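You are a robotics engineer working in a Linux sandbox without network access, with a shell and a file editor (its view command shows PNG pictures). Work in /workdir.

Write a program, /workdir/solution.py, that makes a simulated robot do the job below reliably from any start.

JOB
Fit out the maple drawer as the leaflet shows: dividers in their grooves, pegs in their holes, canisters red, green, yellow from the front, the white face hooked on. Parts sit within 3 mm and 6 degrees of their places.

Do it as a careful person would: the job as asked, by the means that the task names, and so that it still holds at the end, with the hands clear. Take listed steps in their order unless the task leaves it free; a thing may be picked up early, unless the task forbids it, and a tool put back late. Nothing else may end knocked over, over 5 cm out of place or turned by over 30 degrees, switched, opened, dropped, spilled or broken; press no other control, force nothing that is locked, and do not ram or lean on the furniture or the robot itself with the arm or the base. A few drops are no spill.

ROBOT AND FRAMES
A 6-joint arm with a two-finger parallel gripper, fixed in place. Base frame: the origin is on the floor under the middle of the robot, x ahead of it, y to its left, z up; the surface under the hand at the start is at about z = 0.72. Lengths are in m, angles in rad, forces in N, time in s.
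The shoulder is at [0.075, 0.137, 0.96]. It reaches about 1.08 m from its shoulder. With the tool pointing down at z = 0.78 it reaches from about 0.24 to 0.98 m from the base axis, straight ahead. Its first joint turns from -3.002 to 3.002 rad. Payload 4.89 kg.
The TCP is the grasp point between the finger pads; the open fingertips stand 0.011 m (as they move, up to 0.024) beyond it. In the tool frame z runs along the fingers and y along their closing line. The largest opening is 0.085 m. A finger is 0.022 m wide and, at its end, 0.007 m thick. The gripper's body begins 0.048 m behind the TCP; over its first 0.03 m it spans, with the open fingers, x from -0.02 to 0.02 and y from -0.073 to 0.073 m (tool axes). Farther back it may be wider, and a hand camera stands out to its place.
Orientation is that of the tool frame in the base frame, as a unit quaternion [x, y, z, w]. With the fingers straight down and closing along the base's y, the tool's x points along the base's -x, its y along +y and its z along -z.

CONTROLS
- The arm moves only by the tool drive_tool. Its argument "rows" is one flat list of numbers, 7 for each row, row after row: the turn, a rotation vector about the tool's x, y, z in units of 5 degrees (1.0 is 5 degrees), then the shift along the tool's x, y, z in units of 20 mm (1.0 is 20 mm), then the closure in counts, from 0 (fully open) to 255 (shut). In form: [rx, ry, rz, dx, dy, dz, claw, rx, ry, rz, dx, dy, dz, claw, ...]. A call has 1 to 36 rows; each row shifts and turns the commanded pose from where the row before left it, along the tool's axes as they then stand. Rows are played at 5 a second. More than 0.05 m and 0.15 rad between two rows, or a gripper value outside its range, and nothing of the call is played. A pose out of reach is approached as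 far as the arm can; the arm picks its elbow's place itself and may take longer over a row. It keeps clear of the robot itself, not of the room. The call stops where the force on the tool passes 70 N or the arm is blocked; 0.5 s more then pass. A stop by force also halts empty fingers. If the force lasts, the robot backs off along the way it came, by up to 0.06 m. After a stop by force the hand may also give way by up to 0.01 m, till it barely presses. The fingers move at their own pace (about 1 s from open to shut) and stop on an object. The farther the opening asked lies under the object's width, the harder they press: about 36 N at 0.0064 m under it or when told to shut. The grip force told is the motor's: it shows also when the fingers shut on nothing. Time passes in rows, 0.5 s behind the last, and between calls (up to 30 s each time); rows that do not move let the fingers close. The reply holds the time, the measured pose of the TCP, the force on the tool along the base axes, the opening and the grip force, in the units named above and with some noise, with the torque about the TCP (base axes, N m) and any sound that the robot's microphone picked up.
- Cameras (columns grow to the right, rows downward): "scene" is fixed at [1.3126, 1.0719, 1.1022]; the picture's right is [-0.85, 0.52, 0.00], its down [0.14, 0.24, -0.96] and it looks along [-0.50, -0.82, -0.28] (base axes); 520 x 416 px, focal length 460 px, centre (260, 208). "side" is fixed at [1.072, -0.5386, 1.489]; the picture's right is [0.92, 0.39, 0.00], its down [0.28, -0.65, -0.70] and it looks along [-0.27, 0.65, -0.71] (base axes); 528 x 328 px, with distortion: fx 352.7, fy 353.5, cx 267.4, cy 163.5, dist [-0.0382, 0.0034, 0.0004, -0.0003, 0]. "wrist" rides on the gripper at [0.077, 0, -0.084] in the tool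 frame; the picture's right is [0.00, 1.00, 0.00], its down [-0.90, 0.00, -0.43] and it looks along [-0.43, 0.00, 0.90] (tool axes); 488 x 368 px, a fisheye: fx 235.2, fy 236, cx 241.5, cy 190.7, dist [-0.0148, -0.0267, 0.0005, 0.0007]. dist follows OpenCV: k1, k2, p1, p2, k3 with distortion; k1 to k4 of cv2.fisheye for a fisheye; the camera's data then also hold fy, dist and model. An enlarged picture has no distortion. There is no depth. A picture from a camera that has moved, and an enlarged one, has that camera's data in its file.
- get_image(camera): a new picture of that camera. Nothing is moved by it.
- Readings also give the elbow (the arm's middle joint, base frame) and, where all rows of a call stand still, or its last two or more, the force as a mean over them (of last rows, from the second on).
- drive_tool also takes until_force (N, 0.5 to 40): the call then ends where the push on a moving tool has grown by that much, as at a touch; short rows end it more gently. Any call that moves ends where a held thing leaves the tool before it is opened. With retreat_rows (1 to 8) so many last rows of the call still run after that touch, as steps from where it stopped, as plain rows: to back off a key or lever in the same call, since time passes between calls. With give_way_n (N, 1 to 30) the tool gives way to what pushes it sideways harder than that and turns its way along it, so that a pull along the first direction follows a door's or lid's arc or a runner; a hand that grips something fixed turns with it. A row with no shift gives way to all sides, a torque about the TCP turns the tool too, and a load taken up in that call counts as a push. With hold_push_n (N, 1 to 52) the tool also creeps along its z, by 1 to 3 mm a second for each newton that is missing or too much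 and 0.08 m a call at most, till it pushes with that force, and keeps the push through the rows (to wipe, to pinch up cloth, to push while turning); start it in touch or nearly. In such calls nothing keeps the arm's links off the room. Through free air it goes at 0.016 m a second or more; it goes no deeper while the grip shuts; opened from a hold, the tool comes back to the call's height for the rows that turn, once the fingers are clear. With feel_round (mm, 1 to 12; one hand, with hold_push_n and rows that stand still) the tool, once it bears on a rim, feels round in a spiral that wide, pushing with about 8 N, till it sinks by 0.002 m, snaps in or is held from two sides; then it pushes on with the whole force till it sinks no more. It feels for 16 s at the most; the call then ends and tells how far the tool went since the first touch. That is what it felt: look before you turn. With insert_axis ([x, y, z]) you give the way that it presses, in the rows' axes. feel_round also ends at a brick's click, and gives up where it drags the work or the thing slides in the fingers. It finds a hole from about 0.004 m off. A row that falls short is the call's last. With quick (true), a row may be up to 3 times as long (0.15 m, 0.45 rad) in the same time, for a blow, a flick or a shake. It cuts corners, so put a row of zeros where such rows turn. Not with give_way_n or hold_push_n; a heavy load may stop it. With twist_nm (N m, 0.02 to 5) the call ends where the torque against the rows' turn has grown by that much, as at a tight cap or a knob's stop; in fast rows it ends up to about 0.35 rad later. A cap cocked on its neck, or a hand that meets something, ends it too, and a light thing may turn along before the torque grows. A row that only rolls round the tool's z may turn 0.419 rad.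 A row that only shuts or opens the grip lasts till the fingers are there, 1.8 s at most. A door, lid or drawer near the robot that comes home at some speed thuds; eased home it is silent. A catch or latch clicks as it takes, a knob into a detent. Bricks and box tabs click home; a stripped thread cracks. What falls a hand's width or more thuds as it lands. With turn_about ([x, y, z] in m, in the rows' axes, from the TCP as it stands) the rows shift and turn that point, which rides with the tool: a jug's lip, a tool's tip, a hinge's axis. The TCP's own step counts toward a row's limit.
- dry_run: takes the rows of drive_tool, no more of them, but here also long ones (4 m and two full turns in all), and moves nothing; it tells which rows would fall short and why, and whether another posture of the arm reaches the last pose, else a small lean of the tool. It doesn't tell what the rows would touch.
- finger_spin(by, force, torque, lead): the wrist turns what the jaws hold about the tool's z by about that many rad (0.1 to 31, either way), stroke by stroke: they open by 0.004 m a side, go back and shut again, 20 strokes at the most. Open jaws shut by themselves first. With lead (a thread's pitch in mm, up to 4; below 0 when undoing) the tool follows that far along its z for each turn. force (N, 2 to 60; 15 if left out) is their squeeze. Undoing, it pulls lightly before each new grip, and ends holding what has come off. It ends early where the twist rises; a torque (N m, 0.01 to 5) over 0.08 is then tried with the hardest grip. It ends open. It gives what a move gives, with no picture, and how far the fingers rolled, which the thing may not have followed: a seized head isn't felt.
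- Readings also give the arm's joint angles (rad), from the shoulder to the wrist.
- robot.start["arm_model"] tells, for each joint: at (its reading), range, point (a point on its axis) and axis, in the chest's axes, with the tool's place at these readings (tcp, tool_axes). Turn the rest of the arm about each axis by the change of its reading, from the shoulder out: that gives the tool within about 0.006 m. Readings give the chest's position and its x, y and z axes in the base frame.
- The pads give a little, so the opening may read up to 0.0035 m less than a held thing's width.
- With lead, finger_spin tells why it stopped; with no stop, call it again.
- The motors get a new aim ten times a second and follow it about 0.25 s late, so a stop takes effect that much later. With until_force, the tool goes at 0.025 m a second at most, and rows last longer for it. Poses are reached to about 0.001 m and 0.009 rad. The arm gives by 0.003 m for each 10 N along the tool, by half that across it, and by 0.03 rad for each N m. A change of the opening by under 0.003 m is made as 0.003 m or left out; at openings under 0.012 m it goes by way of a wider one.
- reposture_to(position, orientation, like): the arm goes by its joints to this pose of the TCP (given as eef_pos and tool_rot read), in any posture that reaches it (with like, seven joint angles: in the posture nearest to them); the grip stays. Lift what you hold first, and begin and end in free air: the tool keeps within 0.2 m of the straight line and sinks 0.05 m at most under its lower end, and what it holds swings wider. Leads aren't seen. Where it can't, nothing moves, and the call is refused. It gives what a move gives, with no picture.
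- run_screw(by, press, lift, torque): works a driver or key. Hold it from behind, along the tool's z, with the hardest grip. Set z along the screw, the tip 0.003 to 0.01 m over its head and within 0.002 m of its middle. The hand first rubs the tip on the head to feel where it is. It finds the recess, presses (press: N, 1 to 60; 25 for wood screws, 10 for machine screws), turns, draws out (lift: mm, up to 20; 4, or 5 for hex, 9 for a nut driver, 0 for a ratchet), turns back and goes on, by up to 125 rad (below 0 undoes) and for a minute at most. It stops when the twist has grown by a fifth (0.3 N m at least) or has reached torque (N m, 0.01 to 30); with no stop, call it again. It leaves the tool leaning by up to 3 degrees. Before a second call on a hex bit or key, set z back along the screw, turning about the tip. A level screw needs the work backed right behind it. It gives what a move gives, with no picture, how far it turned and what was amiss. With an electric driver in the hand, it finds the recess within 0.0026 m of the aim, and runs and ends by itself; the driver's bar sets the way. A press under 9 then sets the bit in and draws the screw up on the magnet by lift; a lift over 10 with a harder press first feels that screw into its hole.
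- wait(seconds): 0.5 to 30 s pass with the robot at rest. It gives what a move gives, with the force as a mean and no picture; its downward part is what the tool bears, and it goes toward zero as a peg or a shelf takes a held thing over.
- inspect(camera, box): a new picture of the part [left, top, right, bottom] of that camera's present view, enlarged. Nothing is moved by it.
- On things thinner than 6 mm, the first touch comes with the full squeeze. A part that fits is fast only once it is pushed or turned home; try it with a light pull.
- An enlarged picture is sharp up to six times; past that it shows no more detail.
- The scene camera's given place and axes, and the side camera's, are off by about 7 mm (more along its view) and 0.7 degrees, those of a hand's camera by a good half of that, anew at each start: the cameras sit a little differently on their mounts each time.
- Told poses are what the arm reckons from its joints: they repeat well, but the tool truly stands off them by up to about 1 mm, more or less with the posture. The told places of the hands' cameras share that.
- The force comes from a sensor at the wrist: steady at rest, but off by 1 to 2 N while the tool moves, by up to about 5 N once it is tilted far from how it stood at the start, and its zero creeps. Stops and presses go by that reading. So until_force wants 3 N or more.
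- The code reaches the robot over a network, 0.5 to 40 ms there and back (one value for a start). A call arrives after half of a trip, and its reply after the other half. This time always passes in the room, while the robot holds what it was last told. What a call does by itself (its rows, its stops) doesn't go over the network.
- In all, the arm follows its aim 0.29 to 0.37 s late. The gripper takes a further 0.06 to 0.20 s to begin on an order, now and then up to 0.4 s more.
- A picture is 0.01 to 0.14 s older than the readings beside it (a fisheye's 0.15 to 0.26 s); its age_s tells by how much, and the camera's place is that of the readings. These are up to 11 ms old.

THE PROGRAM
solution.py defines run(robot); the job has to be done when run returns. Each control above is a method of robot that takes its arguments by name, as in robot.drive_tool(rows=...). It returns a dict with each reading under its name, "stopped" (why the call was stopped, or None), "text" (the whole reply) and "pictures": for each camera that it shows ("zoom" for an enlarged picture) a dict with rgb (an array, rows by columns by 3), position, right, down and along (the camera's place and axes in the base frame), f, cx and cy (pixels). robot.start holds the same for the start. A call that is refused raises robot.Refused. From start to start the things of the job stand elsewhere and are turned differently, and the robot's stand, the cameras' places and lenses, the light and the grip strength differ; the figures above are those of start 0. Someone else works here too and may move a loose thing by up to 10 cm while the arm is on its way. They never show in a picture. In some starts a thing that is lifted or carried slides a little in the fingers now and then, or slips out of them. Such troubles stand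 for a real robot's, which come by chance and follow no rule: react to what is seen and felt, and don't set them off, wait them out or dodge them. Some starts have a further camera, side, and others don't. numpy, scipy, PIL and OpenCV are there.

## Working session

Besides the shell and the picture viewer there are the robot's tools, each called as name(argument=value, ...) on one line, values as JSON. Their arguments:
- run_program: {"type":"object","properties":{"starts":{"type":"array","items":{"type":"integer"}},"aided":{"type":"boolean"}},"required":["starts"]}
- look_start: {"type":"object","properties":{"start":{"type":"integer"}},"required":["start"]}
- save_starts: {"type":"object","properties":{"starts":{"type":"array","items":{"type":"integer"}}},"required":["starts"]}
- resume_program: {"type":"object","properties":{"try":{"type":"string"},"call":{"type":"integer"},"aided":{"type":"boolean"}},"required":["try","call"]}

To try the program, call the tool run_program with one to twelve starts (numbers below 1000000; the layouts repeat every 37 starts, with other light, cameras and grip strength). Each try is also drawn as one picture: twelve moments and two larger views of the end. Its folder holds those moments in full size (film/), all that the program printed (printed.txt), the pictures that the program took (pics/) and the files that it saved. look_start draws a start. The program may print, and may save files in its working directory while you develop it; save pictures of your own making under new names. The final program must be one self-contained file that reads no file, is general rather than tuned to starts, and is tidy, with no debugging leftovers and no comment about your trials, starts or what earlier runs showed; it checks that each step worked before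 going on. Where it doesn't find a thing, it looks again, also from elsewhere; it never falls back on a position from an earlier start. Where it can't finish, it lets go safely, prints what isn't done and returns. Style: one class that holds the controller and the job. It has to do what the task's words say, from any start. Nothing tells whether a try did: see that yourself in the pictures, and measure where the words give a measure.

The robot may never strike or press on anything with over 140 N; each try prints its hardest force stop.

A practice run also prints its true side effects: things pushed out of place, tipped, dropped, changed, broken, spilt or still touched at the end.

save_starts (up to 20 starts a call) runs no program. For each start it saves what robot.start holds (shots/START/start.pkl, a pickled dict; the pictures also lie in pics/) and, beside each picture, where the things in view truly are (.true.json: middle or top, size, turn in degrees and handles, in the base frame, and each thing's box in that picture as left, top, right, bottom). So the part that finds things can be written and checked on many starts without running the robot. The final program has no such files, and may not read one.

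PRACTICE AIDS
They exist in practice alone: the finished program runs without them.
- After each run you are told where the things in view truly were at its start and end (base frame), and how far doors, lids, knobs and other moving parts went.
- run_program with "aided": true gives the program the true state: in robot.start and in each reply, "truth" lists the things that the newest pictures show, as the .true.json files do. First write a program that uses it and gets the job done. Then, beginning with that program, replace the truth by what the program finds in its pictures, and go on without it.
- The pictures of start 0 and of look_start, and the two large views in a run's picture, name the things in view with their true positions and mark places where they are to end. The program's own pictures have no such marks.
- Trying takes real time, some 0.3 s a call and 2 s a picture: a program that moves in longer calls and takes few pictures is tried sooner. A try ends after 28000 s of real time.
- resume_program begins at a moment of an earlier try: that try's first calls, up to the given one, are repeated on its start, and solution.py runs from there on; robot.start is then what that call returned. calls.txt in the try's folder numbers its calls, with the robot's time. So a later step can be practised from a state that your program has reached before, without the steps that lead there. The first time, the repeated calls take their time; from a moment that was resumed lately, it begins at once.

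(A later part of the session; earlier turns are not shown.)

```bash
cd /workdir && sed -n 1,420p src/b_class.py
```

```text
class DrawerFitter:
    """The robot's controller and the job."""

    LEAFLET_BOXES = ((((-2, -210, 0), (3, 210, 303)), frame(94, 0, 0, pitch=-30.4)),
                     (((-96, -170, 0), (60, 170, 4)), frame()),
                     (((-96, -115, 0), (-20, 115, 170)), frame()))
    DRAWER_BOXES = (((-112, -162, 0), (-100, 162, RIM)), ((100, -162, 0), (112, 162, RIM)),
                    ((-112, -162, 0), (112, -150, RIM)), ((-112, 150, 0), (112, 162, RIM)),
                    ((-100, -150, 0), (100, 42, FLOOR)), ((-100, 42, 0), (100, 150, BOARD)))
    HOLDER_BOXES = {"divider": (((-52, -96, 0), (52, 96, 6)), ((-52, -96, 0), (-39, 96, 20)), ((39, -96, 0), (52, 96, 20))),
                    "peg": (((-40, -78, 0), (40, 78, 16)),),
                    "face": (((-120, -30, -6), (120, 36, 20)),)}
    TABLE_BOX = ((-2000, -2000, -100), (2000, 2000, 0))

    def __init__(self, robot):
        self.robot = robot
        start = robot.start
        self.read(start)
        self.claw = 0.0
        chest = rigid(1000 * np.array(start["chest position"]), np.array(start["chest axes"]).T)
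        arm = start["arm_model"]
        self.base = carried(chest, 1000 * np.array(arm["point"][0]))
        self.fisheye = start["pictures"]["wrist"]
        tool = rigid(self.tool[:3, 3], chest[:3, :3] @ np.array(arm["tool_axes"]).T)
        self.mount = inv(tool) @ self.camera_pose(self.fisheye)
        self.aim, self.readings = tool, 1
        self.lens = np.eye(4)
        self.drawer = self.leaflet = self.leaflet_home = None
        self.drawer_model, self.leaflet_model = drawer_shape(), leaflet_shape()
        self.holders = {}
        self.held = self.grasp = self.rest = None
        self.skews, self.ground = [], []
        self.random, self.setbacks = np.random.default_rng(0), 0
        self.list_parts()

    def list_parts(self):
        """The parts in the leaflet's order.

        A part's place is its pose in the drawer, its slot the one in its holder,
        and its ledge one in which it can stand on the drawer's rim. Its twins are
        the turns that leave it the same, and its trail the poses it was last known in.
        """
        def part(name, kind, model, size, place, slot=None, ledge=None):
            body = ((-size[0] / 2, -size[1] / 2, 0), (size[0] / 2, size[1] / 2, size[2]))
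            twins = [frame(yaw=yaw) for yaw in range(0, 360, {"peg": 30, "face": 360}.get(kind, 180))]
            if not len(model.telltales):
                twins += [twin @ frame(z=size[2], roll=180) for twin in twins]
            return SimpleNamespace(name=name, kind=kind, model=model, size=size, body=body, twins=twins, place=place,
                                   slot=slot, ledge=ledge, lift=20 if kind == "canister" else 35,
                                   pose=None, trail=[], done=False)

        def divider(name, model, place, slot):
            length = np.ptp(model.cloud[:, 0])
            ledge = frame(0, -156, RIM) if length > 200 else frame(-106, -85, RIM, 90)
            return part(name, "divider", model, (length, 8, 45), place, frame(0, 80 - 40 * slot, 6), ledge)

        notched = divider_shape(207, [(x, 45) for x in SHORT_GROOVES])
        plain, short, peg = divider_shape(207, []), divider_shape(122, [(0, 0)]), peg_shape()
        self.dividers = [
            divider("long notched divider", notched, frame(0, LONG_GROOVES[0], FLOOR), 1),
            divider("first plain divider", plain, frame(0, LONG_GROOVES[1], FLOOR), 0),
            divider("second plain divider", plain, frame(0, LONG_GROOVES[2], FLOOR), 2),
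            divider("back short divider", short, frame(SHORT_GROOVES[0], -92.45, FLOOR, 90), 3),
            divider("front short divider", short, frame(SHORT_GROOVES[1], -92.45, FLOOR, 90), 4)]
        slots = [frame(x, y, 5.2) for x, y in product((-24, 24), (55, 0, -55))]
        self.pegs = [part(f"peg {number}", "peg", peg, (16, 16, 66), frame(x, y, BOARD - 11), slot)
                     for number, ((x, y), slot) in enumerate(zip(HOLES[::-1], slots), 1)]
        self.canisters = [part(f"{colour} canister", "canister", canister_shape(colour), (64, 52, 68),
                               frame(x, sum(LONG_GROOVES[1:]) / 2, FLOOR))
                          for colour, x in CANISTER_PLACES.items()]
        self.face = part("white face", "face", face_shape(), (340, 18, 90), frame(121.3, 0, 2.5, -90),
                         ledge=frame(34, 0, RIM, -90))
        self.parts = self.dividers + self.pegs + self.canisters + [self.face]

    # ---------------------------------------------------------------- moving

    def read(self, reply):
        self.tool = rigid(1000 * np.array(reply["eef_pos"]), Rotation.from_quat(reply["tool_rot"]).as_matrix())
        self.force = np.array(reply.get("mean force", reply["contact_force"]))
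        self.torque = np.array(reply["torque"])
        self.opening = 1000 * reply["gripper_width"]
        self.stopped = reply["stopped"]

    def play(self, rows, **options):
        """Plays rows. Tells whether they ran to their end, and raises if the held thing is gone."""
        for first in range(0, len(rows), 36):
            flat = [float(value) for row in rows[first:first + 36] for value in row]
            self.read(self.robot.drive_tool(rows=flat, **options))
            if self.stopped:
                self.aim, self.readings = self.tool, 0
            if self.held and ("left the tool" in (self.stopped or "") or self.opening < 4):
                part = self.held
                part.trail.append(self.pose_of(part))
                self.held = part.pose = None
                raise RuntimeError(f"the {part.name} slipped out of the fingers")
            if self.stopped:
                return False
        return True

    def drive(self, poses, pace=42.0, still=0, **options):
        """Moves through the poses in straight lines, by at most pace mm a row."""
        rows = []
        for pose in poses:
            distance, angle = apart(self.aim, pose)
            for step in between(self.aim, pose, max(1, int(np.ceil(max(distance / pace, angle / 7.5))))):
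                change, self.aim = inv(self.aim) @ step, step
                turn = Rotation.from_matrix(change[:3, :3]).as_rotvec(degrees=True)
                rows.append([*turn / 5, *change[:3, 3] / 20, self.claw])
        return self.play(rows + [[0] * 6 + [self.claw]] * still, **options)

    def glide(self, poses, pace=42.0):
        """Moves to a pose in free air, where the readings tell what pose the arm is aiming at."""
        if not self.drive(poses, pace, still=2):
            raise RuntimeError(f"the arm was stopped on its way ({self.stopped})")
        distance, angle = apart(self.aim, self.tool)
        self.readings = 1 if distance > 2 or angle > 1 else min(self.readings + 1, 5)
        self.aim = between(self.aim, self.tool, self.readings)[0]

    def press(self, force, rows, **options):
        """Pushes along the fingers with that force."""
        finished = self.drive([], still=rows, hold_push_n=force, **options)
        if finished:
            self.aim = self.aim @ frame(z=(inv(self.aim) @ self.tool)[2, 3] + 0.45 * force)
        return finished

    def aim_fingers(self, opening):
        self.claw = float(np.clip((85.3 - opening) / 0.335, 0, 255))

    def set_fingers(self, opening):
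        self.aim_fingers(opening)
        self.play([[0] * 6 + [self.claw]])

    def things(self, but=None):
        """What is known to stand on the table besides the leaflet, as (box, pose)."""
        return self.loose_things(but) + self.fixtures()

    def loose_things(self, but):
        return [(part.body, part.pose) for part in self.parts
                if part.pose is not None and part is not self.held and part is not but]

    def fixtures(self):
        found = [(box, pose) for kind, pose in self.holders.items() for box in self.HOLDER_BOXES[kind]]
        return found + [(box, self.drawer) for box in self.DRAWER_BOXES if self.drawer is not None]

    def obstacles(self, but=None):
        return self.things(but) + self.leaflet_obstacles() + [(self.TABLE_BOX, frame(z=TABLE))]

    def leaflet_obstacles(self):
        if self.leaflet is None:
            return []
        return [(box, self.leaflet @ pose) for box, pose in self.LEAFLET_BOXES]

    def load(self):
        return moved_beads(inv(self.grasp), box_beads(self.held.body))

    def hand(self):
        """The hand and what it holds, as spheres in the tool frame."""
        if self.held:
            return np.r_[hand_beads(self.opening + 4), self.load()]
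        return np.r_[hand_beads(85.3 - 0.335 * self.claw), hand_beads(self.opening)]

    def room(self, tool, hand, obstacles):
        """How much room the hand and the arm have at a pose, in mm; far below zero out of reach."""
        arm = arm_beads(self.base, tool)
        if arm is None:
            return -1000.0
        low = arm[arm[:, 2] - arm[:, 3] < TABLE + 140] + (0, 0, 0, 12)
        return min(gap(arm, self.leaflet_obstacles()) - 8, gap(np.r_[moved_beads(tool, hand), low], obstacles))

    def bearing(self, pose):
        return float(np.degrees(np.arctan2(*(pose[:3, 3] - self.base)[1::-1])))

    def drawn_in(self, pose, distance):
        """The pose, moved toward the robot."""
        inward = self.base[:2] - pose[:2, 3]
        return shifted(pose, *distance * inward / np.linalg.norm(inward))

    def within_reach(self, pose):
        """The pose, drawn toward the robot as far as the arm needs it."""
        for distance in range(0, 400, 10):
            arm = arm_beads(self.base, self.drawn_in(pose, distance))
            if arm is not None and gap(arm, self.leaflet_obstacles()) > 25:
                return self.drawn_in(pose, distance)
        return pose

    def clear_check(self, start, goal):
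        """A test of whether poses lead on from each other with room to spare, or as much as start and goal have.

        With sag, there must also be room for the held thing to sink that far in the fingers.
        """
        hand, obstacles, load = self.hand(), self.obstacles(), self.held and self.load()
        needed = max(min(11.0, self.room(start, hand, obstacles), self.room(goal, hand, obstacles)) - 1, -5.0)

        def is_clear(poses, sag=0):
            for one, other in zip(poses, poses[1:]):
                distance, angle = apart(one, other)
                for step in between(one, other, int(max(distance / 12, angle / 4)) + 1):
                    under_way = sag and min(np.hypot(*(step - end)[:2, 3]) for end in (start, goal)) > 15
                    if under_way and gap(moved_beads(shifted(step, z=-sag), load), obstacles) < 0:
                        return False
                    if self.room(step, hand, obstacles) < needed:
                        return False
            return True

        return is_clear

    def route(self, start, goal):
        """Poses that lead from start to goal, clear of everything; None if none are found."""
        def raised(pose, height):
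            return self.within_reach(shifted(pose, z=max(height - pose[2, 3], 0)))

        def options():
            yield [goal]
            lowest = min(start[2, 3], goal[2, 3])
            for height in lowest + np.array([25, 45, 65, 90, 115, 145, 190, 280]):
                first, last = raised(start, height), raised(goal, height)
                yield from ([first, goal], [last, goal], [first, last, goal])

        if arm_beads(self.base, goal) is None:
            return None
        is_clear, sags = self.clear_check(start, goal), [0]
        if self.held:
            sags.insert(0, 22 + 2.2 * abs(self.grasp[0, 3]) * (self.held.kind == "divider"))
        path = next((poses for sag in sags for poses in options() if is_clear([start] + poses, sag)), None)
        return path or self.detour(start, goal, is_clear)

    def detour(self, start, goal, is_clear):
        """A way round that is found by growing paths from both ends, by way of poses drawn at random."""
        trees = [[start]], [[goal]]
        for count in range(240):
            end, lift = (start, goal)[count % 2], self.random.uniform(15, 60 + 2 * count)
            via = shifted(end, *self.random.normal(0, lift / 5, 2), min(lift, 330))
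            swing = self.bearing(via) + self.random.uniform(-150, 150)
            upright = frame(*via[:3, 3], yaw=swing) @ DOWN
            via = self.within_reach(between(via, upright, 3)[count % 4] if count % 4 < 3 else via)
            paths = [next((path + [via] for path in sorted(tree, key=lambda path: sum(apart(path[-1], via)))[:3]
                           if is_clear([path[-1], via])), None) for tree in trees]
            if all(paths):
                return paths[0][1:] + paths[1][-2::-1]
            for tree, path in zip(trees, paths):
                tree += [path] * (path is not None)
        return None

    def rise(self, height, pace=42.0):
        """Goes up by that much where there is room, drawing in a little if the arm needs it."""
        is_clear = self.clear_check(self.aim, self.aim)
        poses = (self.drawn_in(shifted(self.aim, z=height * share), height * share * inward)
                 for share in (1, 0.5) for inward in (0, 0.25, 0.5, 1))
        self.glide([next((pose for pose in poses if is_clear([self.aim, pose])), self.aim)], pace)

    def travel(self, goal):
        path = self.route(self.aim, goal)
        if path is None:
            raise RuntimeError("there is no clear way for the arm")
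        self.glide(path)

    # --------------------------------------------------------------- looking

    @staticmethod
    def camera_pose(picture):
        axes = np.column_stack([picture["right"], picture["down"], picture["along"]])
        return rigid(1000 * np.array(picture["position"]), axes)

    def look(self, points):
        """An enlarged picture from the wrist that takes in these points."""
        eye = self.fisheye
        centre, size = np.array([eye["cx"], eye["cy"]]), np.array(eye["rgb"].shape[1::-1])
        angles = np.linspace(1e-6, 1.4, 300)
        radii = eye["f"] * angles * (1 + eye["dist"][0] * angles ** 2 + eye["dist"][1] * angles ** 4)

        def bent(flat, source, target):
            length = np.linalg.norm(flat, axis=1, keepdims=True) + 1e-9
            return flat / length * np.interp(length, source, target)

        seen = carried(inv(self.tool @ self.mount @ self.lens), points)
        flat = np.clip(seen[:, :2] / np.maximum(seen[:, 2:], 10), -1.5, 1.5)
        low, high = flat.min(0), flat.max(0)
        wanted = bent(np.array(corners((low, high))), np.tan(angles), radii) + centre
        first, last = np.sort(wanted, 0)[1:3]
        for margin in range(0, 200, 3):
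            box = np.array([np.clip(first - margin, 0, size - 24), np.clip(last + margin, 24, size)]).round()
            shown = bent(np.array(corners(box)) - centre, radii, np.tan(angles))
            middle, half = (shown.min(0) + shown.max(0)) / 2, np.ptp(shown, axis=0).max() / 2
            if (box[1] - box[0] >= 24).all() and (middle - half <= low).all() and (middle + half >= high).all():
                break
        picture = self.robot.inspect(camera="wrist", box=[int(side) for side in box.ravel()])["pictures"]["zoom"]
        told = self.camera_pose(picture)
        self.tool = told @ inv(self.mount)
        return SimpleNamespace(
            image=cv2.GaussianBlur(picture["rgb"].astype(np.float32), (0, 0), 0.6), focal=picture["f"],
            centre=np.array([picture["cx"], picture["cy"]]) - 0.5, told=told, camera=told @ self.lens,
            tool=self.tool, opening=self.opening + (5 if self.held and self.held.kind != "peg" else 0))

    def look_round(self, pose, x, y, z):
        """A picture of a box that stands on this pose."""
        return self.look(carried(pose, corners(((-x, -y, 0), (x, y, z)))))

    def look_at(self, part, pose, margin):
        return self.look(carried(pose, corners(np.add(part.body, [[-margin], [margin]]))))

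    def viewpoint(self, target, distance, yaw, tilt):
        """The tool's pose that has the camera at that distance from a point, and the fingers out of the way."""
        eye = self.mount[:3, 3] + distance * np.array([-np.sin(0.22), 0, np.cos(0.22)])
        turned = frame(yaw=yaw, pitch=-tilt) @ DOWN
        return shifted(turned, *(np.asarray(target) - carried(turned, eye)))

    def view_from(self, target, distance, yaw=0.0, tilt=0.0):
        if not self.held:
            self.aim_fingers(85)
        self.travel(self.within_reach(self.viewpoint(target, distance, yaw, tilt)))

    def views_round(self, target, distance, look):
        """The pictures that look takes from the left of a point, from above it, from before it and from its right."""
        self.aim_fingers(85)
        hand, obstacles = self.hand(), self.obstacles()
        pivot, views = frame(*target, yaw=self.bearing(frame(*target))), []
        for yaw, tilt in ((65, 14), (-10, -16), (-10, 14), (-85, 14)):
            poses = (pivot @ frame(pitch=-lean) @ self.viewpoint((0, 0, 0), distance + back, yaw, tilt)
                     for back in (0, 50, 120) for lean in (0, -6, 6, -12, 12, -18, 18, 24, 30))
            paths = (self.route(self.aim, pose) for pose in poses if self.room(pose, hand, obstacles) > 25)
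            path = next(filter(None, islice(paths, 4)), None)
            if path:
                self.glide(path)
                views.append(look())
        if len(views) < 2:
            raise RuntimeError("the camera can't be brought there")
        return views

    def blockers(self, seen):
        """What may hide parts of the thing that is looked at."""
        found = []
        for part in self.parts:
            if part is not seen and (part.done or part is self.held):
                boxes = [part.body, *part.model.boxes]
                found.append((np.array(boxes) + [[-1.5], [1.5]], self.pose_of(part)))
        return found if seen is None else found + [(self.drawer_model.boxes, self.drawer)]

    def pose_of(self, part):
        return self.tool @ inv(self.grasp) if part is self.held else part.pose

    # ------------------------------------------------------------- the survey

    def survey(self):
        """Finds the drawer and the leaflet, and with the drawer, how the camera sits on the wrist."""
        self.drive([shifted(self.aim, z=max(0, TABLE + 460 - self.aim[2, 3]))])
        for x, y in ((640, 150), (640, -150), (560, 400), (480, 100)):
            self.travel(frame(x, y, TABLE + 540, pitch=12) @ DOWN)
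            below = frame(x + 110, y, TABLE)
            view = self.look_round(below, 300, 330, 0)
            score, pose = scan(view, self.drawer_model, below, 240, 180)[0]
            found = fit([view], self.drawer_model, pose, (10, 10, 10, 0.5, 0.5, 2), reaches=(6, 4, 2, 1))
            if found.quality > 0.65:
                break
        else:
            raise RuntimeError("the drawer was not found")
        self.drawer = frame(*pose[:2, 3], TABLE, heading(found.pose))
        views = [self.look_round(self.drawer, 130, 180, RIM)]
        self.leaflet = self.drawer @ frame(-330, -10)
        overview = self.look_at_leaflet()
        self.find_leaflet(overview)
        middle, ahead = carried(self.drawer, (0, 0, RIM)), heading(self.drawer)
        for distance, yaw, tilt in ((250, 80, -6), (230, 0, -14), (250, -80, -6)):
            self.view_from(middle, distance, ahead + yaw, tilt)
            views.append(self.look_round(self.drawer, 116, 166, RIM))
        self.calibrate(views)
        overview.camera = overview.told @ self.lens
        if not self.find_leaflet(overview):
            self.search_leaflet()
        self.leaflet_home = self.leaflet
        self.ground += [carried(self.leaflet, (-60, 0, 0)), *carried(self.drawer, corners(self.DRAWER_BOXES[1]))]
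        for part in (self.face, self.pegs[0], self.dividers[0]):
            self.locate(part)

    def calibrate(self, views):
        marks, seen = np.array(corners(((-100, -150, BOARD), (100, 150, RIM)))), []
        for view in views:
            pose = scan(view, self.drawer_model, self.drawer, 25, 3, count=1)[0][1]
            found = fit([view], self.drawer_model, pose, (8, 8, 8, 1, 1, 1), reaches=(8, 5, 3, 1.5, 0.7))
            if found.quality > 0.6:
                seen.append((view, carried(inv(view.camera) @ found.pose, marks)))
        if len(seen) < 3:
            raise RuntimeError("the drawer was not seen clearly")

        def misses(values):
            drawer = carried(self.drawer @ frame(*values[:2], yaw=values[2]), marks)
            errors = [carried(view.told @ twist(values[3:]), points) - drawer for view, points in seen]
            return np.r_[np.ravel(errors), values[3:] / np.repeat([4, 0.007], 3)]

        values = least_squares(misses, np.zeros(9), x_scale=[1] * 6 + [0.002] * 3).x
        for view in views:
            view.camera = view.told @ twist(values[3:])
        found = fit([view for view, _ in seen], self.drawer_model, self.drawer @ frame(*values[:2], yaw=values[2]),
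                    (3, 3, 0.3, 0.03, 0.03, 0.5), reaches=(2, 1, 0.5, 0.5), lens_spread=(2, 2, 2, 0.2, 0.2, 0.2))
        if found.quality < 0.6:
            raise RuntimeError("the views of the drawer don't agree")
        self.drawer, self.lens = found.pose, twist(values[3:]) @ found.lens

    def track_drawer(self):
        """Notes where the drawer shows from here: it is loose, and gives way to a push."""
        view = self.look(carried(self.tool, corners(((0, -115, 60), (150, 115, 60)))))
        found = fit([view], self.drawer_model, self.drawer, (2, 2, 0, 0, 0, 0.4), reaches=(3, 1.5, 0.7, 0.5),
                    blockers=self.blockers(None))
        if found.quality < 0.6:
            self.search_drawer()
            raise RuntimeError("the drawer was not where it had been")
        self.note_drawer(found.pose)

    def search_drawer(self):
        def judge(view, found):
            fits = [fit([view], self.drawer_model, pose, (5, 5, 0, 0, 0, 2), reaches=(4, 2, 1, 0.5),
                        blockers=self.blockers(None)) for _, pose in found]
            best = max(fits, key=lambda item: item.quality)
            return best.pose if best.quality > 0.55 else None

        self.rise(60)
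        pose = self.search(self.drawer_model, self.drawer, 130, 45, judge)
        if pose is None:
            raise RuntimeError("the drawer was not found")
```

```bash
cd /workdir && sed -n 420,830p src/b_class.py
```

```text
            raise RuntimeError("the drawer was not found")
        self.note_drawer(pose)

    def note_drawer(self, pose):
        for part in self.parts:
            if part.done:
                part.pose = pose @ inv(self.drawer) @ part.pose
        self.drawer = pose

    def look_at_leaflet(self):
        outline = corners(((-150, -320, 0), (130, 320, 0))) + corners(((-110, -320, 265), (0, 320, 265)))
        return self.look(carried(self.leaflet, outline))

    def find_leaflet(self, view):
        """Tells whether the leaflet shows clearly in this picture, and notes its likeliest pose."""
        options, spread = [], (10, 10, 0.3, 0.05, 0.05, 3)
        for _, pose in scan(view, self.leaflet_model, self.leaflet, 150, 25):
            pose = fit([view], self.leaflet_model, pose, spread, reaches=(8, 4)).pose
            pose = slide([view], self.leaflet_model, pose, 1, 90)
            options.append(fit([view], self.leaflet_model, pose, spread, reaches=(8, 4, 2)))
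        best = max(options, key=lambda found: found.quality)
        if best.quality > 0.25:
            self.leaflet = levelled(best.pose)
        return best.quality > 0.5

    def search_leaflet(self):
        self.aim_fingers(85)
        for x, y in ((220, 0), (270, 70), (240, -70)):
            self.travel(self.within_reach(self.leaflet @ frame(x, y, 520, pitch=20) @ DOWN))
            if self.find_leaflet(self.look_at_leaflet()):
                return
        raise RuntimeError("the leaflet was not found")

    # ------------------------------------------------------ finding the parts

    def search(self, model, around, reach, turns, judge):
        """Looks for a thing near a pose, from one place after another, till judge accepts a find."""
        for distance, yaw, x, y in ((330, 0, 0, 0), (280, 50, 30, 60), (280, -50, -30, -60), (420, 0, -80, 0)):
            self.view_from(carried(around, (x, y, 60)), distance, self.bearing(around) + yaw)
            view = self.look_round(around, reach + 60, reach + 60, 0)
            found = judge(view, scan(view, model, around, reach, turns))
            if found is not None:
                return found
        return None

    def find_in_holder(self, part):
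        """Finds the rack or the block by the parts that still stand in it."""
        parts = [other for other in self.parts if other.kind == part.kind and other.slot is not None]
        box = (x0, y0, _), (x1, y1, top) = self.HOLDER_BOXES[part.kind][0]
        edges = rectangle(x0, x1, y0, y1, top) if part.kind == "peg" else []
        model = joined([(other.model, other.slot) for other in parts], *edges)
        around = self.holders.get(part.kind, self.drawer @ frame(40 if part.kind == "divider" else -150, -350))
        pose = self.search(model, around, 130, 90, lambda _, found: found[0][1] if found[0][0] > 0.25 else None)
        if pose is None:
            raise RuntimeError(f"the {part.name} was not found")
        self.holders[part.kind] = pose
        self.ground += list(carried(pose, corners(box)))
        for other in parts:
            other.pose = pose @ other.slot

    def measure(self, view, part, pose):
        """Fits a part that stands or lies about at that pose."""
        blockers, pivot = self.blockers(part), frame(*carried(pose, middle_of(part.model)))
        spread = (5, 5, 0.2, 0.05, 0.05, 0 if part.kind == "peg" and abs(pose[2, 2]) > 0.99 else 4)
        if part.kind in ("divider", "face"):
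            pose = fit([view], part.model, pose, spread, (3, 1.5), blockers, pivot).pose
            pose = slide([view], part.model, pose, 0, 20, blockers)
        return fit([view], part.model, pose, spread, (3, 2, 1, 0.5), blockers, pivot)

    def find_loose(self, part):
        """Finds a canister or the face, and notes where the others of them stand."""
        def best_in(view, thing, found):
            if found[0][0] < 0.2:
                return None
            fits = [(score, self.measure(view, thing, pose)) for score, pose in found]
            score, best = max(fits, key=lambda item: item[0] * item[1].quality)
            return best.pose if best.quality > 0.45 else None

        def stand(thing):
            return shifted(around, z=6 if thing is self.face else 0)

        def judge(view, found):
            for other in self.canisters + [self.face]:
                if other is not part and not other.done:
                    pose = best_in(view, other, scan(view, other.model, stand(other), 230, 90))
                    if pose is not None:
                        self.note(other, pose)
            if found[0][0] < 0.2:
                return None
            near = self.look_round(found[0][1], part.size[0] / 2 + 25, part.size[1] / 2 + 35, part.size[2])
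            return best_in(near, part, scan(near, part.model, found[0][1], 25, 180 if part is self.face else 90))

        around = self.drawer @ frame(-40, 330)
        pose = self.search(part.model, stand(part), 230, 90, judge)
        if pose is None:
            raise RuntimeError(f"the {part.name} was not found")
        self.note(part, pose)

    def note(self, part, pose):
        part.pose = levelled(pose)
        self.ground.append(pose[:3, 3])
        if part is self.face:
            self.holders["face"] = part.pose

    def surroundings(self, part, wide=False):
        """What lies round a part that has strayed: plain surfaces, and things that may have its colour."""
        low, high = self.known_table()
        table = self.TABLE_BOX if wide else ((*low, -100), (*high, 0))
        return self.fixtures() + [(table, frame(z=TABLE))], self.loose_things(part) + self.leaflet_obstacles()

    def find_strayed(self, part):
        """Finds a part that fell, moved or didn't go in, however it lies."""
        self.rise(max(TABLE + 170 - self.aim[2, 3], 0))
        last, before = part.trail[-1][:2, 3], part.trail[-2:][0][:2, 3]
        back = (before - last) * min(1, 60 / (np.linalg.norm(before - last) + 1))
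        seen = []
        for wide, middle in product((False, True), (last + back, before, self.drawer[:2, 3], part.trail[0][:2, 3])):
            if all(wide != other or np.linalg.norm(middle - place) > 90 for other, place in seen):
                seen.append((wide, middle))
                reach, around = 240 if wide else 170, frame(*middle, TABLE)
                views = self.views_round((*middle, TABLE + 30), reach + 130, lambda: self.look_round(around, reach, reach, 70))
                guesses = part.trail[-2:] + [self.drawer @ part.place]
                found = hunt(views, part.model, middle, reach + 30, *self.surroundings(part, wide), guesses)
                if found[0][0] > 0.02 and self.study(part, found[0][1]):
                    return
        raise RuntimeError(f"the {part.name} was not found")

    def study(self, part, pose):
        """Looks from close by at what may be a part. Tells whether it is, and notes how it lies."""
        middle, (plain, others) = carried(pose, middle_of(part.model)), self.surroundings(part, wide=True)
        part.pose = pose
        try:
            views = self.views_round(middle, 170 + 0.4 * max(part.size), lambda: self.look_at(part, pose, 35))
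        finally:
            part.pose = None
        score, pose = hunt(views, part.model, middle, 30, plain, others, [pose])[0]
        found = right_way_up(views, part.model, pose, as_blockers(plain + others))
        if score < 0.03 or found.quality < 0.4:
            return False
        part.pose, part.slot = found.pose, None
        if part.kind == "peg":
            part.pose = part.pose @ frame(yaw=np.degrees(np.arctan2(part.pose[2, 1], part.pose[2, 0])))
        part.done = self.is_in_place(part)
        return True

    def is_in_place(self, part):
        offsets = [inv(self.drawer @ part.place) @ part.pose @ twin for twin in part.twins]
        return any(np.linalg.norm(offset[:3, 3]) < 2 and offset[2, 2] > 0.998
                   and (part.kind == "peg" or abs(heading(offset)) < 4) for offset in offsets)

    def lose(self, part):
        """Forgets where a part is, keeping that as a clue."""
        part.trail.append(part.pose)
        part.pose = None

    def locate(self, part):
        if not self.has_strayed(part):
            try:
                return self.find_loose(part) if part.slot is None else self.find_in_holder(part)
            except RuntimeError:
                if not part.trail:
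                    raise
        return self.find_strayed(part)

    # ------------------------------------------------------- taking them up

    @staticmethod
    def has_strayed(part):
        return len(part.trail) > 1

    def grips(self, part, pose):
        """Ways to hold a part for putting it in."""
        def tilted(x, z, tilt):
            return grip_at(x - 12 * np.sin(np.radians(tilt)), z, tilt)

        length, width, top = part.size
        if part.kind == "peg":
            return [hold(2 * rise, grip_at(0, top - 3 + rise), opening) for rise in (0, 7, 13) for opening in (32, 24)]
        if part.kind == "canister":
            return [hold(abs(tilt), tilted(0, top + 0.5 + abs(tilt) / 5, tilt), 72)
                    for tilt in (0, 10, -10, 20, -20, 30, -30)]
        if part is self.face:
            offsets, found = (0,), [hold(tilt, tilted(0, top + tilt / 5, tilt), 40) for tilt in (0, 5, 10)]
        else:
            offsets = (-22,) if length < 200 else (0, -14) if len(part.model.telltales) else (0, -15, -30)
            found = [hold(tilt + (2 * rise - x) / 8, tilted(x, top - 4 + rise + tilt / 4, tilt), 20)
                     for x, tilt, rise in product(offsets, (0, 5, 10, 15), (0, 5, 10, 14, 17))]
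        if self.has_strayed(part):
            # A board that lies or leans is taken askew by its top edge, and turns into line as the fingers shut.
            for x, tilt, lean, below in product(offsets, (0, 10), (10, 20, 28, 35), (8, 18, 28.5, 37, 45)):
                found += [hold(30 + (lean / 13) ** 2 - x / 8 + abs(below - 28.5) / 4 + tilt,
                               tilted(x, top + 7.5, tilt), width + 8 + 2 * below * np.sin(np.radians(lean)),
                               frame(z=top - below, roll=roll) @ frame(z=below - top)) for roll in (lean, -lean)]
        return found

    def pinches(self, part, pose):
        """Ways to get hold of a canister that stands too far off to be gripped for putting it in."""
        away = self.bearing(pose) - heading(pose)
        return [hold(abs(askew) + inset + turn / 9 + 2 * rise,
                     grip_at(-inset, part.size[2] - 9 + rise, tilt, side) @ frame(yaw=turn), 85, frame(yaw=askew))
                for side, askew in product((0, 90), range(-24, 25, 6))
                if np.cos(np.radians(side + askew - away)) > 0.5
                for tilt, inset, turn, rise in product((15, 25, 35, 39, 43, 47, 51, 56), (0, 8, 15), (0, 180), (0, 6))]

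    def holds(self, part, pose, rest):
        """Any ways to get hold of a part, however it lies, in which it can be left at rest."""
        middle, half = middle_of(part.model), np.ptp(part.model.cloud, axis=0) / 2
        core, least = half - (1 if part.ledge is not None else 5), 20 if part.kind == "peg" else 32
        around = [(box, inv(pose) @ where) for box, where in self.obstacles(but=part)
                  if clearances(carried(pose, [middle]), [(box, where)])[0] < 130 + half.max()]
        around.append((self.TABLE_BOX, inv(rest)))
        own = [(box, frame()) for box in (part.body, *part.model.boxes)]
        yaws = (0, 10, 20) if part.kind == "peg" else (0, 90, 180, 270)
        sides = [frame(*middle, yaw=yaw) for yaw in yaws] + [frame(*middle, roll=roll) for roll in (90, -90)]
        pitches = [frame(pitch=pitch) for pitch in range(0, 360, 15)]
        for side in sides:
            width = 16 if part.kind == "peg" and side[2, 2] > 0.5 else 2 * half @ abs(side[:3, 1])
            turns = [turn for turn in side @ pitches if max(slant(pose @ turn), slant(rest @ turn)) < 68]
            if width > 70 or not turns:
                continue
            tip = fingertip(width)
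            pads = np.array(lattice((-10, 10, 21), (0, 0, 1), (tip - 36, tip, 37)))
            deepest = [turn @ frame(share * across, 0, min(deep + 4, 20) - tip)
                       for turn in turns for across, _, deep in [half @ abs(turn[:3, :3])]
                       for share in (0, 0.2, -0.2, 0.45, -0.45, 0.7, -0.7)]
            for spare in (14, 7):
                wide = hand_beads(width + spare)
                for grasp in backed_off(deepest, [(np.r_[wide, hand_beads(width)], around), (wide, own)]):
                    touch = carried(grasp, pads) - middle
                    touch = touch[(abs(touch) <= core).all(1)]
                    if len(touch) >= least:
                        steep = max(slant(pose @ grasp), slant(rest @ grasp))
                        cost = steep / 4 + 1200 / len(touch) + np.linalg.norm(touch.mean(0)) / 4 - spare / 2
                        yield hold(cost, grasp, width + spare)

    def choose(self, part, grips, rest=None):
        """The cheapest of the grips that leaves room where the part is taken, and at its place or at a rest."""
        options, obstacles, body, best = [], self.obstacles(but=part), box_beads(part.body), None
        for pose in (part.pose @ twin for twin in part.twins):
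            for option in grips(part, pose):
                tool = pose @ option.grip
                roll = abs((heading(tool @ DOWN) - self.bearing(tool) + 190) % 360 - 180)
                whim = 6 * self.random.random() * max(self.setbacks - 1, 0)
                option.cost += slant(tool) / 3 + (roll / 55) ** 3 + whim
                option.pose, option.rest = pose, rest
                options += [option] * (slant(tool) < 72)
        sunk, refusals = min(gap(moved_beads(part.pose, body), obstacles), 0) - 2, []
        for option in sorted(options, key=lambda option: option.cost):
            if best and option.cost > best.cost:
                break
            hand, tool = hand_beads(option.opening), option.pose @ option.grip
            poses = [tool, shifted(tool, z=16), *between(tool, hover_over(tool), 3)]
            if (any(self.room(pose, hand, obstacles) < 2 for pose in poses)
                    or gap(moved_beads(shifted(tool, z=part.lift) @ inv(option.grasp), body), obstacles) < sunk):
                continue
            option.cost += max(0, 35 - gap(arm_beads(self.base, tool), self.leaflet_obstacles())) / 2
            if best and option.cost >= best.cost or sum(apart(option.grasp, one)[1] < 5 for one in refusals) > 1:
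                continue
            if rest is None:
                best = option if self.placing(part, option.grasp) else best
            elif next(self.spots(part, option.pose, option.grasp, rest), None) is None:
                refusals.append(option.grasp)
            else:
                best = option
        return best

    def way_to_take(self, part):
        """A grip by which a part can be put in, or else left where it is handier; None if there is none."""
        ways, standing = [(self.grips, None)], part.kind == "canister" and part.pose[2, 2] > 0.99
        if standing:
            ways.append((self.pinches, frame()))
        if self.has_strayed(part) or not standing:
            ways += [(partial(self.holds, rest=rest), rest) for rest in self.rests(part)]
        return next(filter(None, (self.choose(part, *way) for way in ways)), None)

    def check_place(self, part):
        """Looks at a part from close by. Tells how far off it was thought to be, or None if it isn't there."""
        before, upright = part.pose, part.pose[2, 2] > 0.99
        if upright:
            view = self.look_round(before, part.size[0] / 2 + 14, part.size[1] / 2 + 14, part.size[2])
            guesses = [scan(view, part.model, before, 12, 0 if part.kind == "peg" else 6, count=1)[0][1], before]
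        else:
            view, guesses = self.look_at(part, before, 14), [before]
        found = max((self.measure(view, part, pose) for pose in guesses), key=lambda item: item.quality)
        if found.quality < (0.3 if self.has_strayed(part) else 0.5):
            self.lose(part)
            return None
        part.pose = found.pose
        distance, angle = apart(before, part.pose)
        return max(distance, 1.5 * angle)

    def take(self, part, choice):
        """Looks at a part from just above it and takes it, if it is where it was thought to be."""
        part.pose = choice.pose
        self.aim_fingers(choice.opening)
        self.travel(hover_over(part.pose @ choice.grip))
        offset = self.check_place(part)
        if offset is None or offset > 6:
            return
        skew = frame(y=-np.median(self.skews or [0]))
        tool = part.pose @ choice.grip @ skew
        above = hover_over(tool)
        self.drive([above] + between(above, tool, 3)[:1])
        reached = self.drive([tool], pace=5, until_force=5)
        if not reached and apart(self.tool, tool)[0] < 3:
            reached = self.drive([self.aim @ frame(z=-1.5)], still=2)
        x, _, z = (inv(tool) @ self.tool)[:3, 3]
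        width, widest = (self.width_of(part, grip) for grip in (choice.grasp, choice.grip))
        if reached:
            self.set_fingers(0)
        if not reached or not width - 3.5 < self.opening < widest + 1.5:
            self.set_fingers(choice.opening)
            self.drive([above])
            self.lose(part)
            raise RuntimeError(f"the fingers did not shut on the {part.name}")
        self.held, self.grasp, self.rest = part, choice.grasp @ skew @ frame(x, 0, z), choice.rest
        part.trail.append(part.pose)
        part.slot = None
        reachable = arm_beads(self.base, shifted(self.aim, z=part.lift)) is not None
        self.glide([shifted(self.aim, z=part.lift if reachable else 16)], pace=22)
        if self.opening > width + 3:
            self.grasp = choice.grip @ inv(choice.grasp) @ self.grasp

    @staticmethod
    def width_of(part, grasp):
        """How wide a part is between the fingers."""
        across = abs(grasp[:3, 1])
        return 16.0 if part.kind == "peg" and across[2] < 0.5 else float(across @ part.size)

    def release_width(self, part, grasp):
        return min(self.width_of(part, grasp) + (33 if part.kind == "canister" else 16), 85)

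    # ------------------------------------- what lies badly or is out of reach

    def rests(self, part):
        """Poses over the table that bring a part nearer to standing upright, the best first."""
        def lying(**turn):
            pose = frame(**turn) @ frame(z=-part.size[2] / 2)
            solid = [point for box in (part.body, *part.model.boxes) for point in corners(box)]
            return shifted(pose, z=-carried(pose, solid)[:, 2].min())

        if part.pose[2, 2] > 0.95:
            return [frame()]
        if part is self.face:
            return [frame(), lying(roll=130)]
        if part.kind == "divider":
            # One that lies flat can be taken by its top edge only where that juts out, as on the drawer's rim.
            return [frame(), shifted(lying(roll=90), z=RIM), lying(roll=90), lying(roll=130)]
        return [frame(), lying(pitch=90), lying(roll=90)]

    def known_table(self):
        """Two corners of the table top as far as things have been seen to stand on it."""
        return np.min(self.ground, 0)[:2] - 30, np.max(self.ground, 0)[:2] + 30

    def table_spots(self, part, here, grasp, rest):
        """Poses on the bare table. Those that are near, take little turning and have room round them come first."""
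        low, high = self.known_table()
        cells = np.stack(np.meshgrid(*map(np.arange, low, high - (50, 0), (5, 5)), [TABLE + 3], indexing="ij"), -1)
        space = clearances(cells.reshape(-1, 3), self.things(but=part) + self.leaflet_obstacles())
        space, centres = np.pad(space.reshape(cells.shape[:2]), 1), cells[::4, ::4].reshape(-1, 3)[:, :2]
        radii = np.hypot(*(centres - self.base[:2]).T)
        centres = centres[(radii > 430) & (radii < 885)]
        swings = np.degrees(np.arctan2(*(centres - self.base[:2]).T[::-1])) - self.bearing(here)
        outline = lattice(*((low, high, int((high - low) / 25) + 2) for low, high in zip(*part.body)))
        options, unturned = [], heading(here @ grasp) - heading(rest @ grasp)
        for turn in range(-180, 180, 20):
            points = centres[:, None] + carried(frame(yaw=unturned + turn) @ rest, outline)[:, :2]
            rows, columns = np.clip(((points - low) / 5).round().astype(int) + 1, 0, np.subtract(space.shape, 1)).T
            room = space[rows, columns].min(0)
            costs = np.hypot(*(centres - here[:2, 3]).T) + 1.5 * abs(turn - swings / 2) + 4 * np.maximum(60 - room, 0)
            options += [(cost, *centre, unturned + turn) for cost, centre in zip(costs[room > 22], centres[room > 22])]
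        options.sort()
        for index in np.unique((np.linspace(0, 1, 200, endpoint=False) ** 3 * len(options)).astype(int))[:len(options)]:
            _, x, y, yaw = options[index]
            yield frame(x, y, TABLE, yaw) @ rest

    def spots(self, part, here, grasp, rest):
        """Poses in which a part that is held so can be left at rest and taken again, the best first."""
        if rest[2, 3] > RIM and part.kind == "divider":
            found = [self.drawer @ frame(yaw=yaw) @ frame(x, -156) @ rest for yaw in (0, 180) for x in (0, -30, 30)]
        else:
            found = self.table_spots(part, here, grasp, rest)
        obstacles, hand = self.obstacles(but=part), hand_beads(self.release_width(part, grasp))
        lean = twist(np.r_[0, 0, part.size[2], 0.6 * np.cross((0, 0, 1), rest[2, :3])])
        for spot in found:
            again = [shifted(spot @ lean @ grip_at(0, 0, yaw=yaw), z=15) for yaw in (0, 180)]
            if (all(self.room(tool, hand, obstacles) > 1 for tool in (spot @ grasp, hover_over(spot @ grasp)))
                    and (rest[2, 2] < -0.5 or any(self.room(tool, hand_beads(85), obstacles) > 4 for tool in again))):
                yield spot

    def set_down(self, part, rest):
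        """Leaves the held part at rest, or else back where it was taken."""
        for spot in [*islice(self.spots(part, self.pose_of(part), self.grasp, rest), 12), part.pose]:
            path = self.route(self.aim, shifted(spot @ self.grasp, z=20))
            if path:
                self.glide(path)
                self.drive([shifted(spot @ self.grasp, z=-3)], pace=3, until_force=4)
                self.let_go(part, spot, hover_over(self.aim), self.release_width(part, self.grasp))
                if abs(spot[2, :3]).max() < 0.99:
                    self.lose(part)
                return
        raise RuntimeError(f"there is no place to leave the {part.name}")

    def would_help(self, part, *changes):
        """Whether there would be a way to take a part with these (part, pose) changes."""
        before = [(other, other.pose) for other, _ in changes]
        for other, pose in changes:
            other.pose = pose
        choice = self.way_to_take(part)
        for other, pose in before:
            other.pose = pose
```

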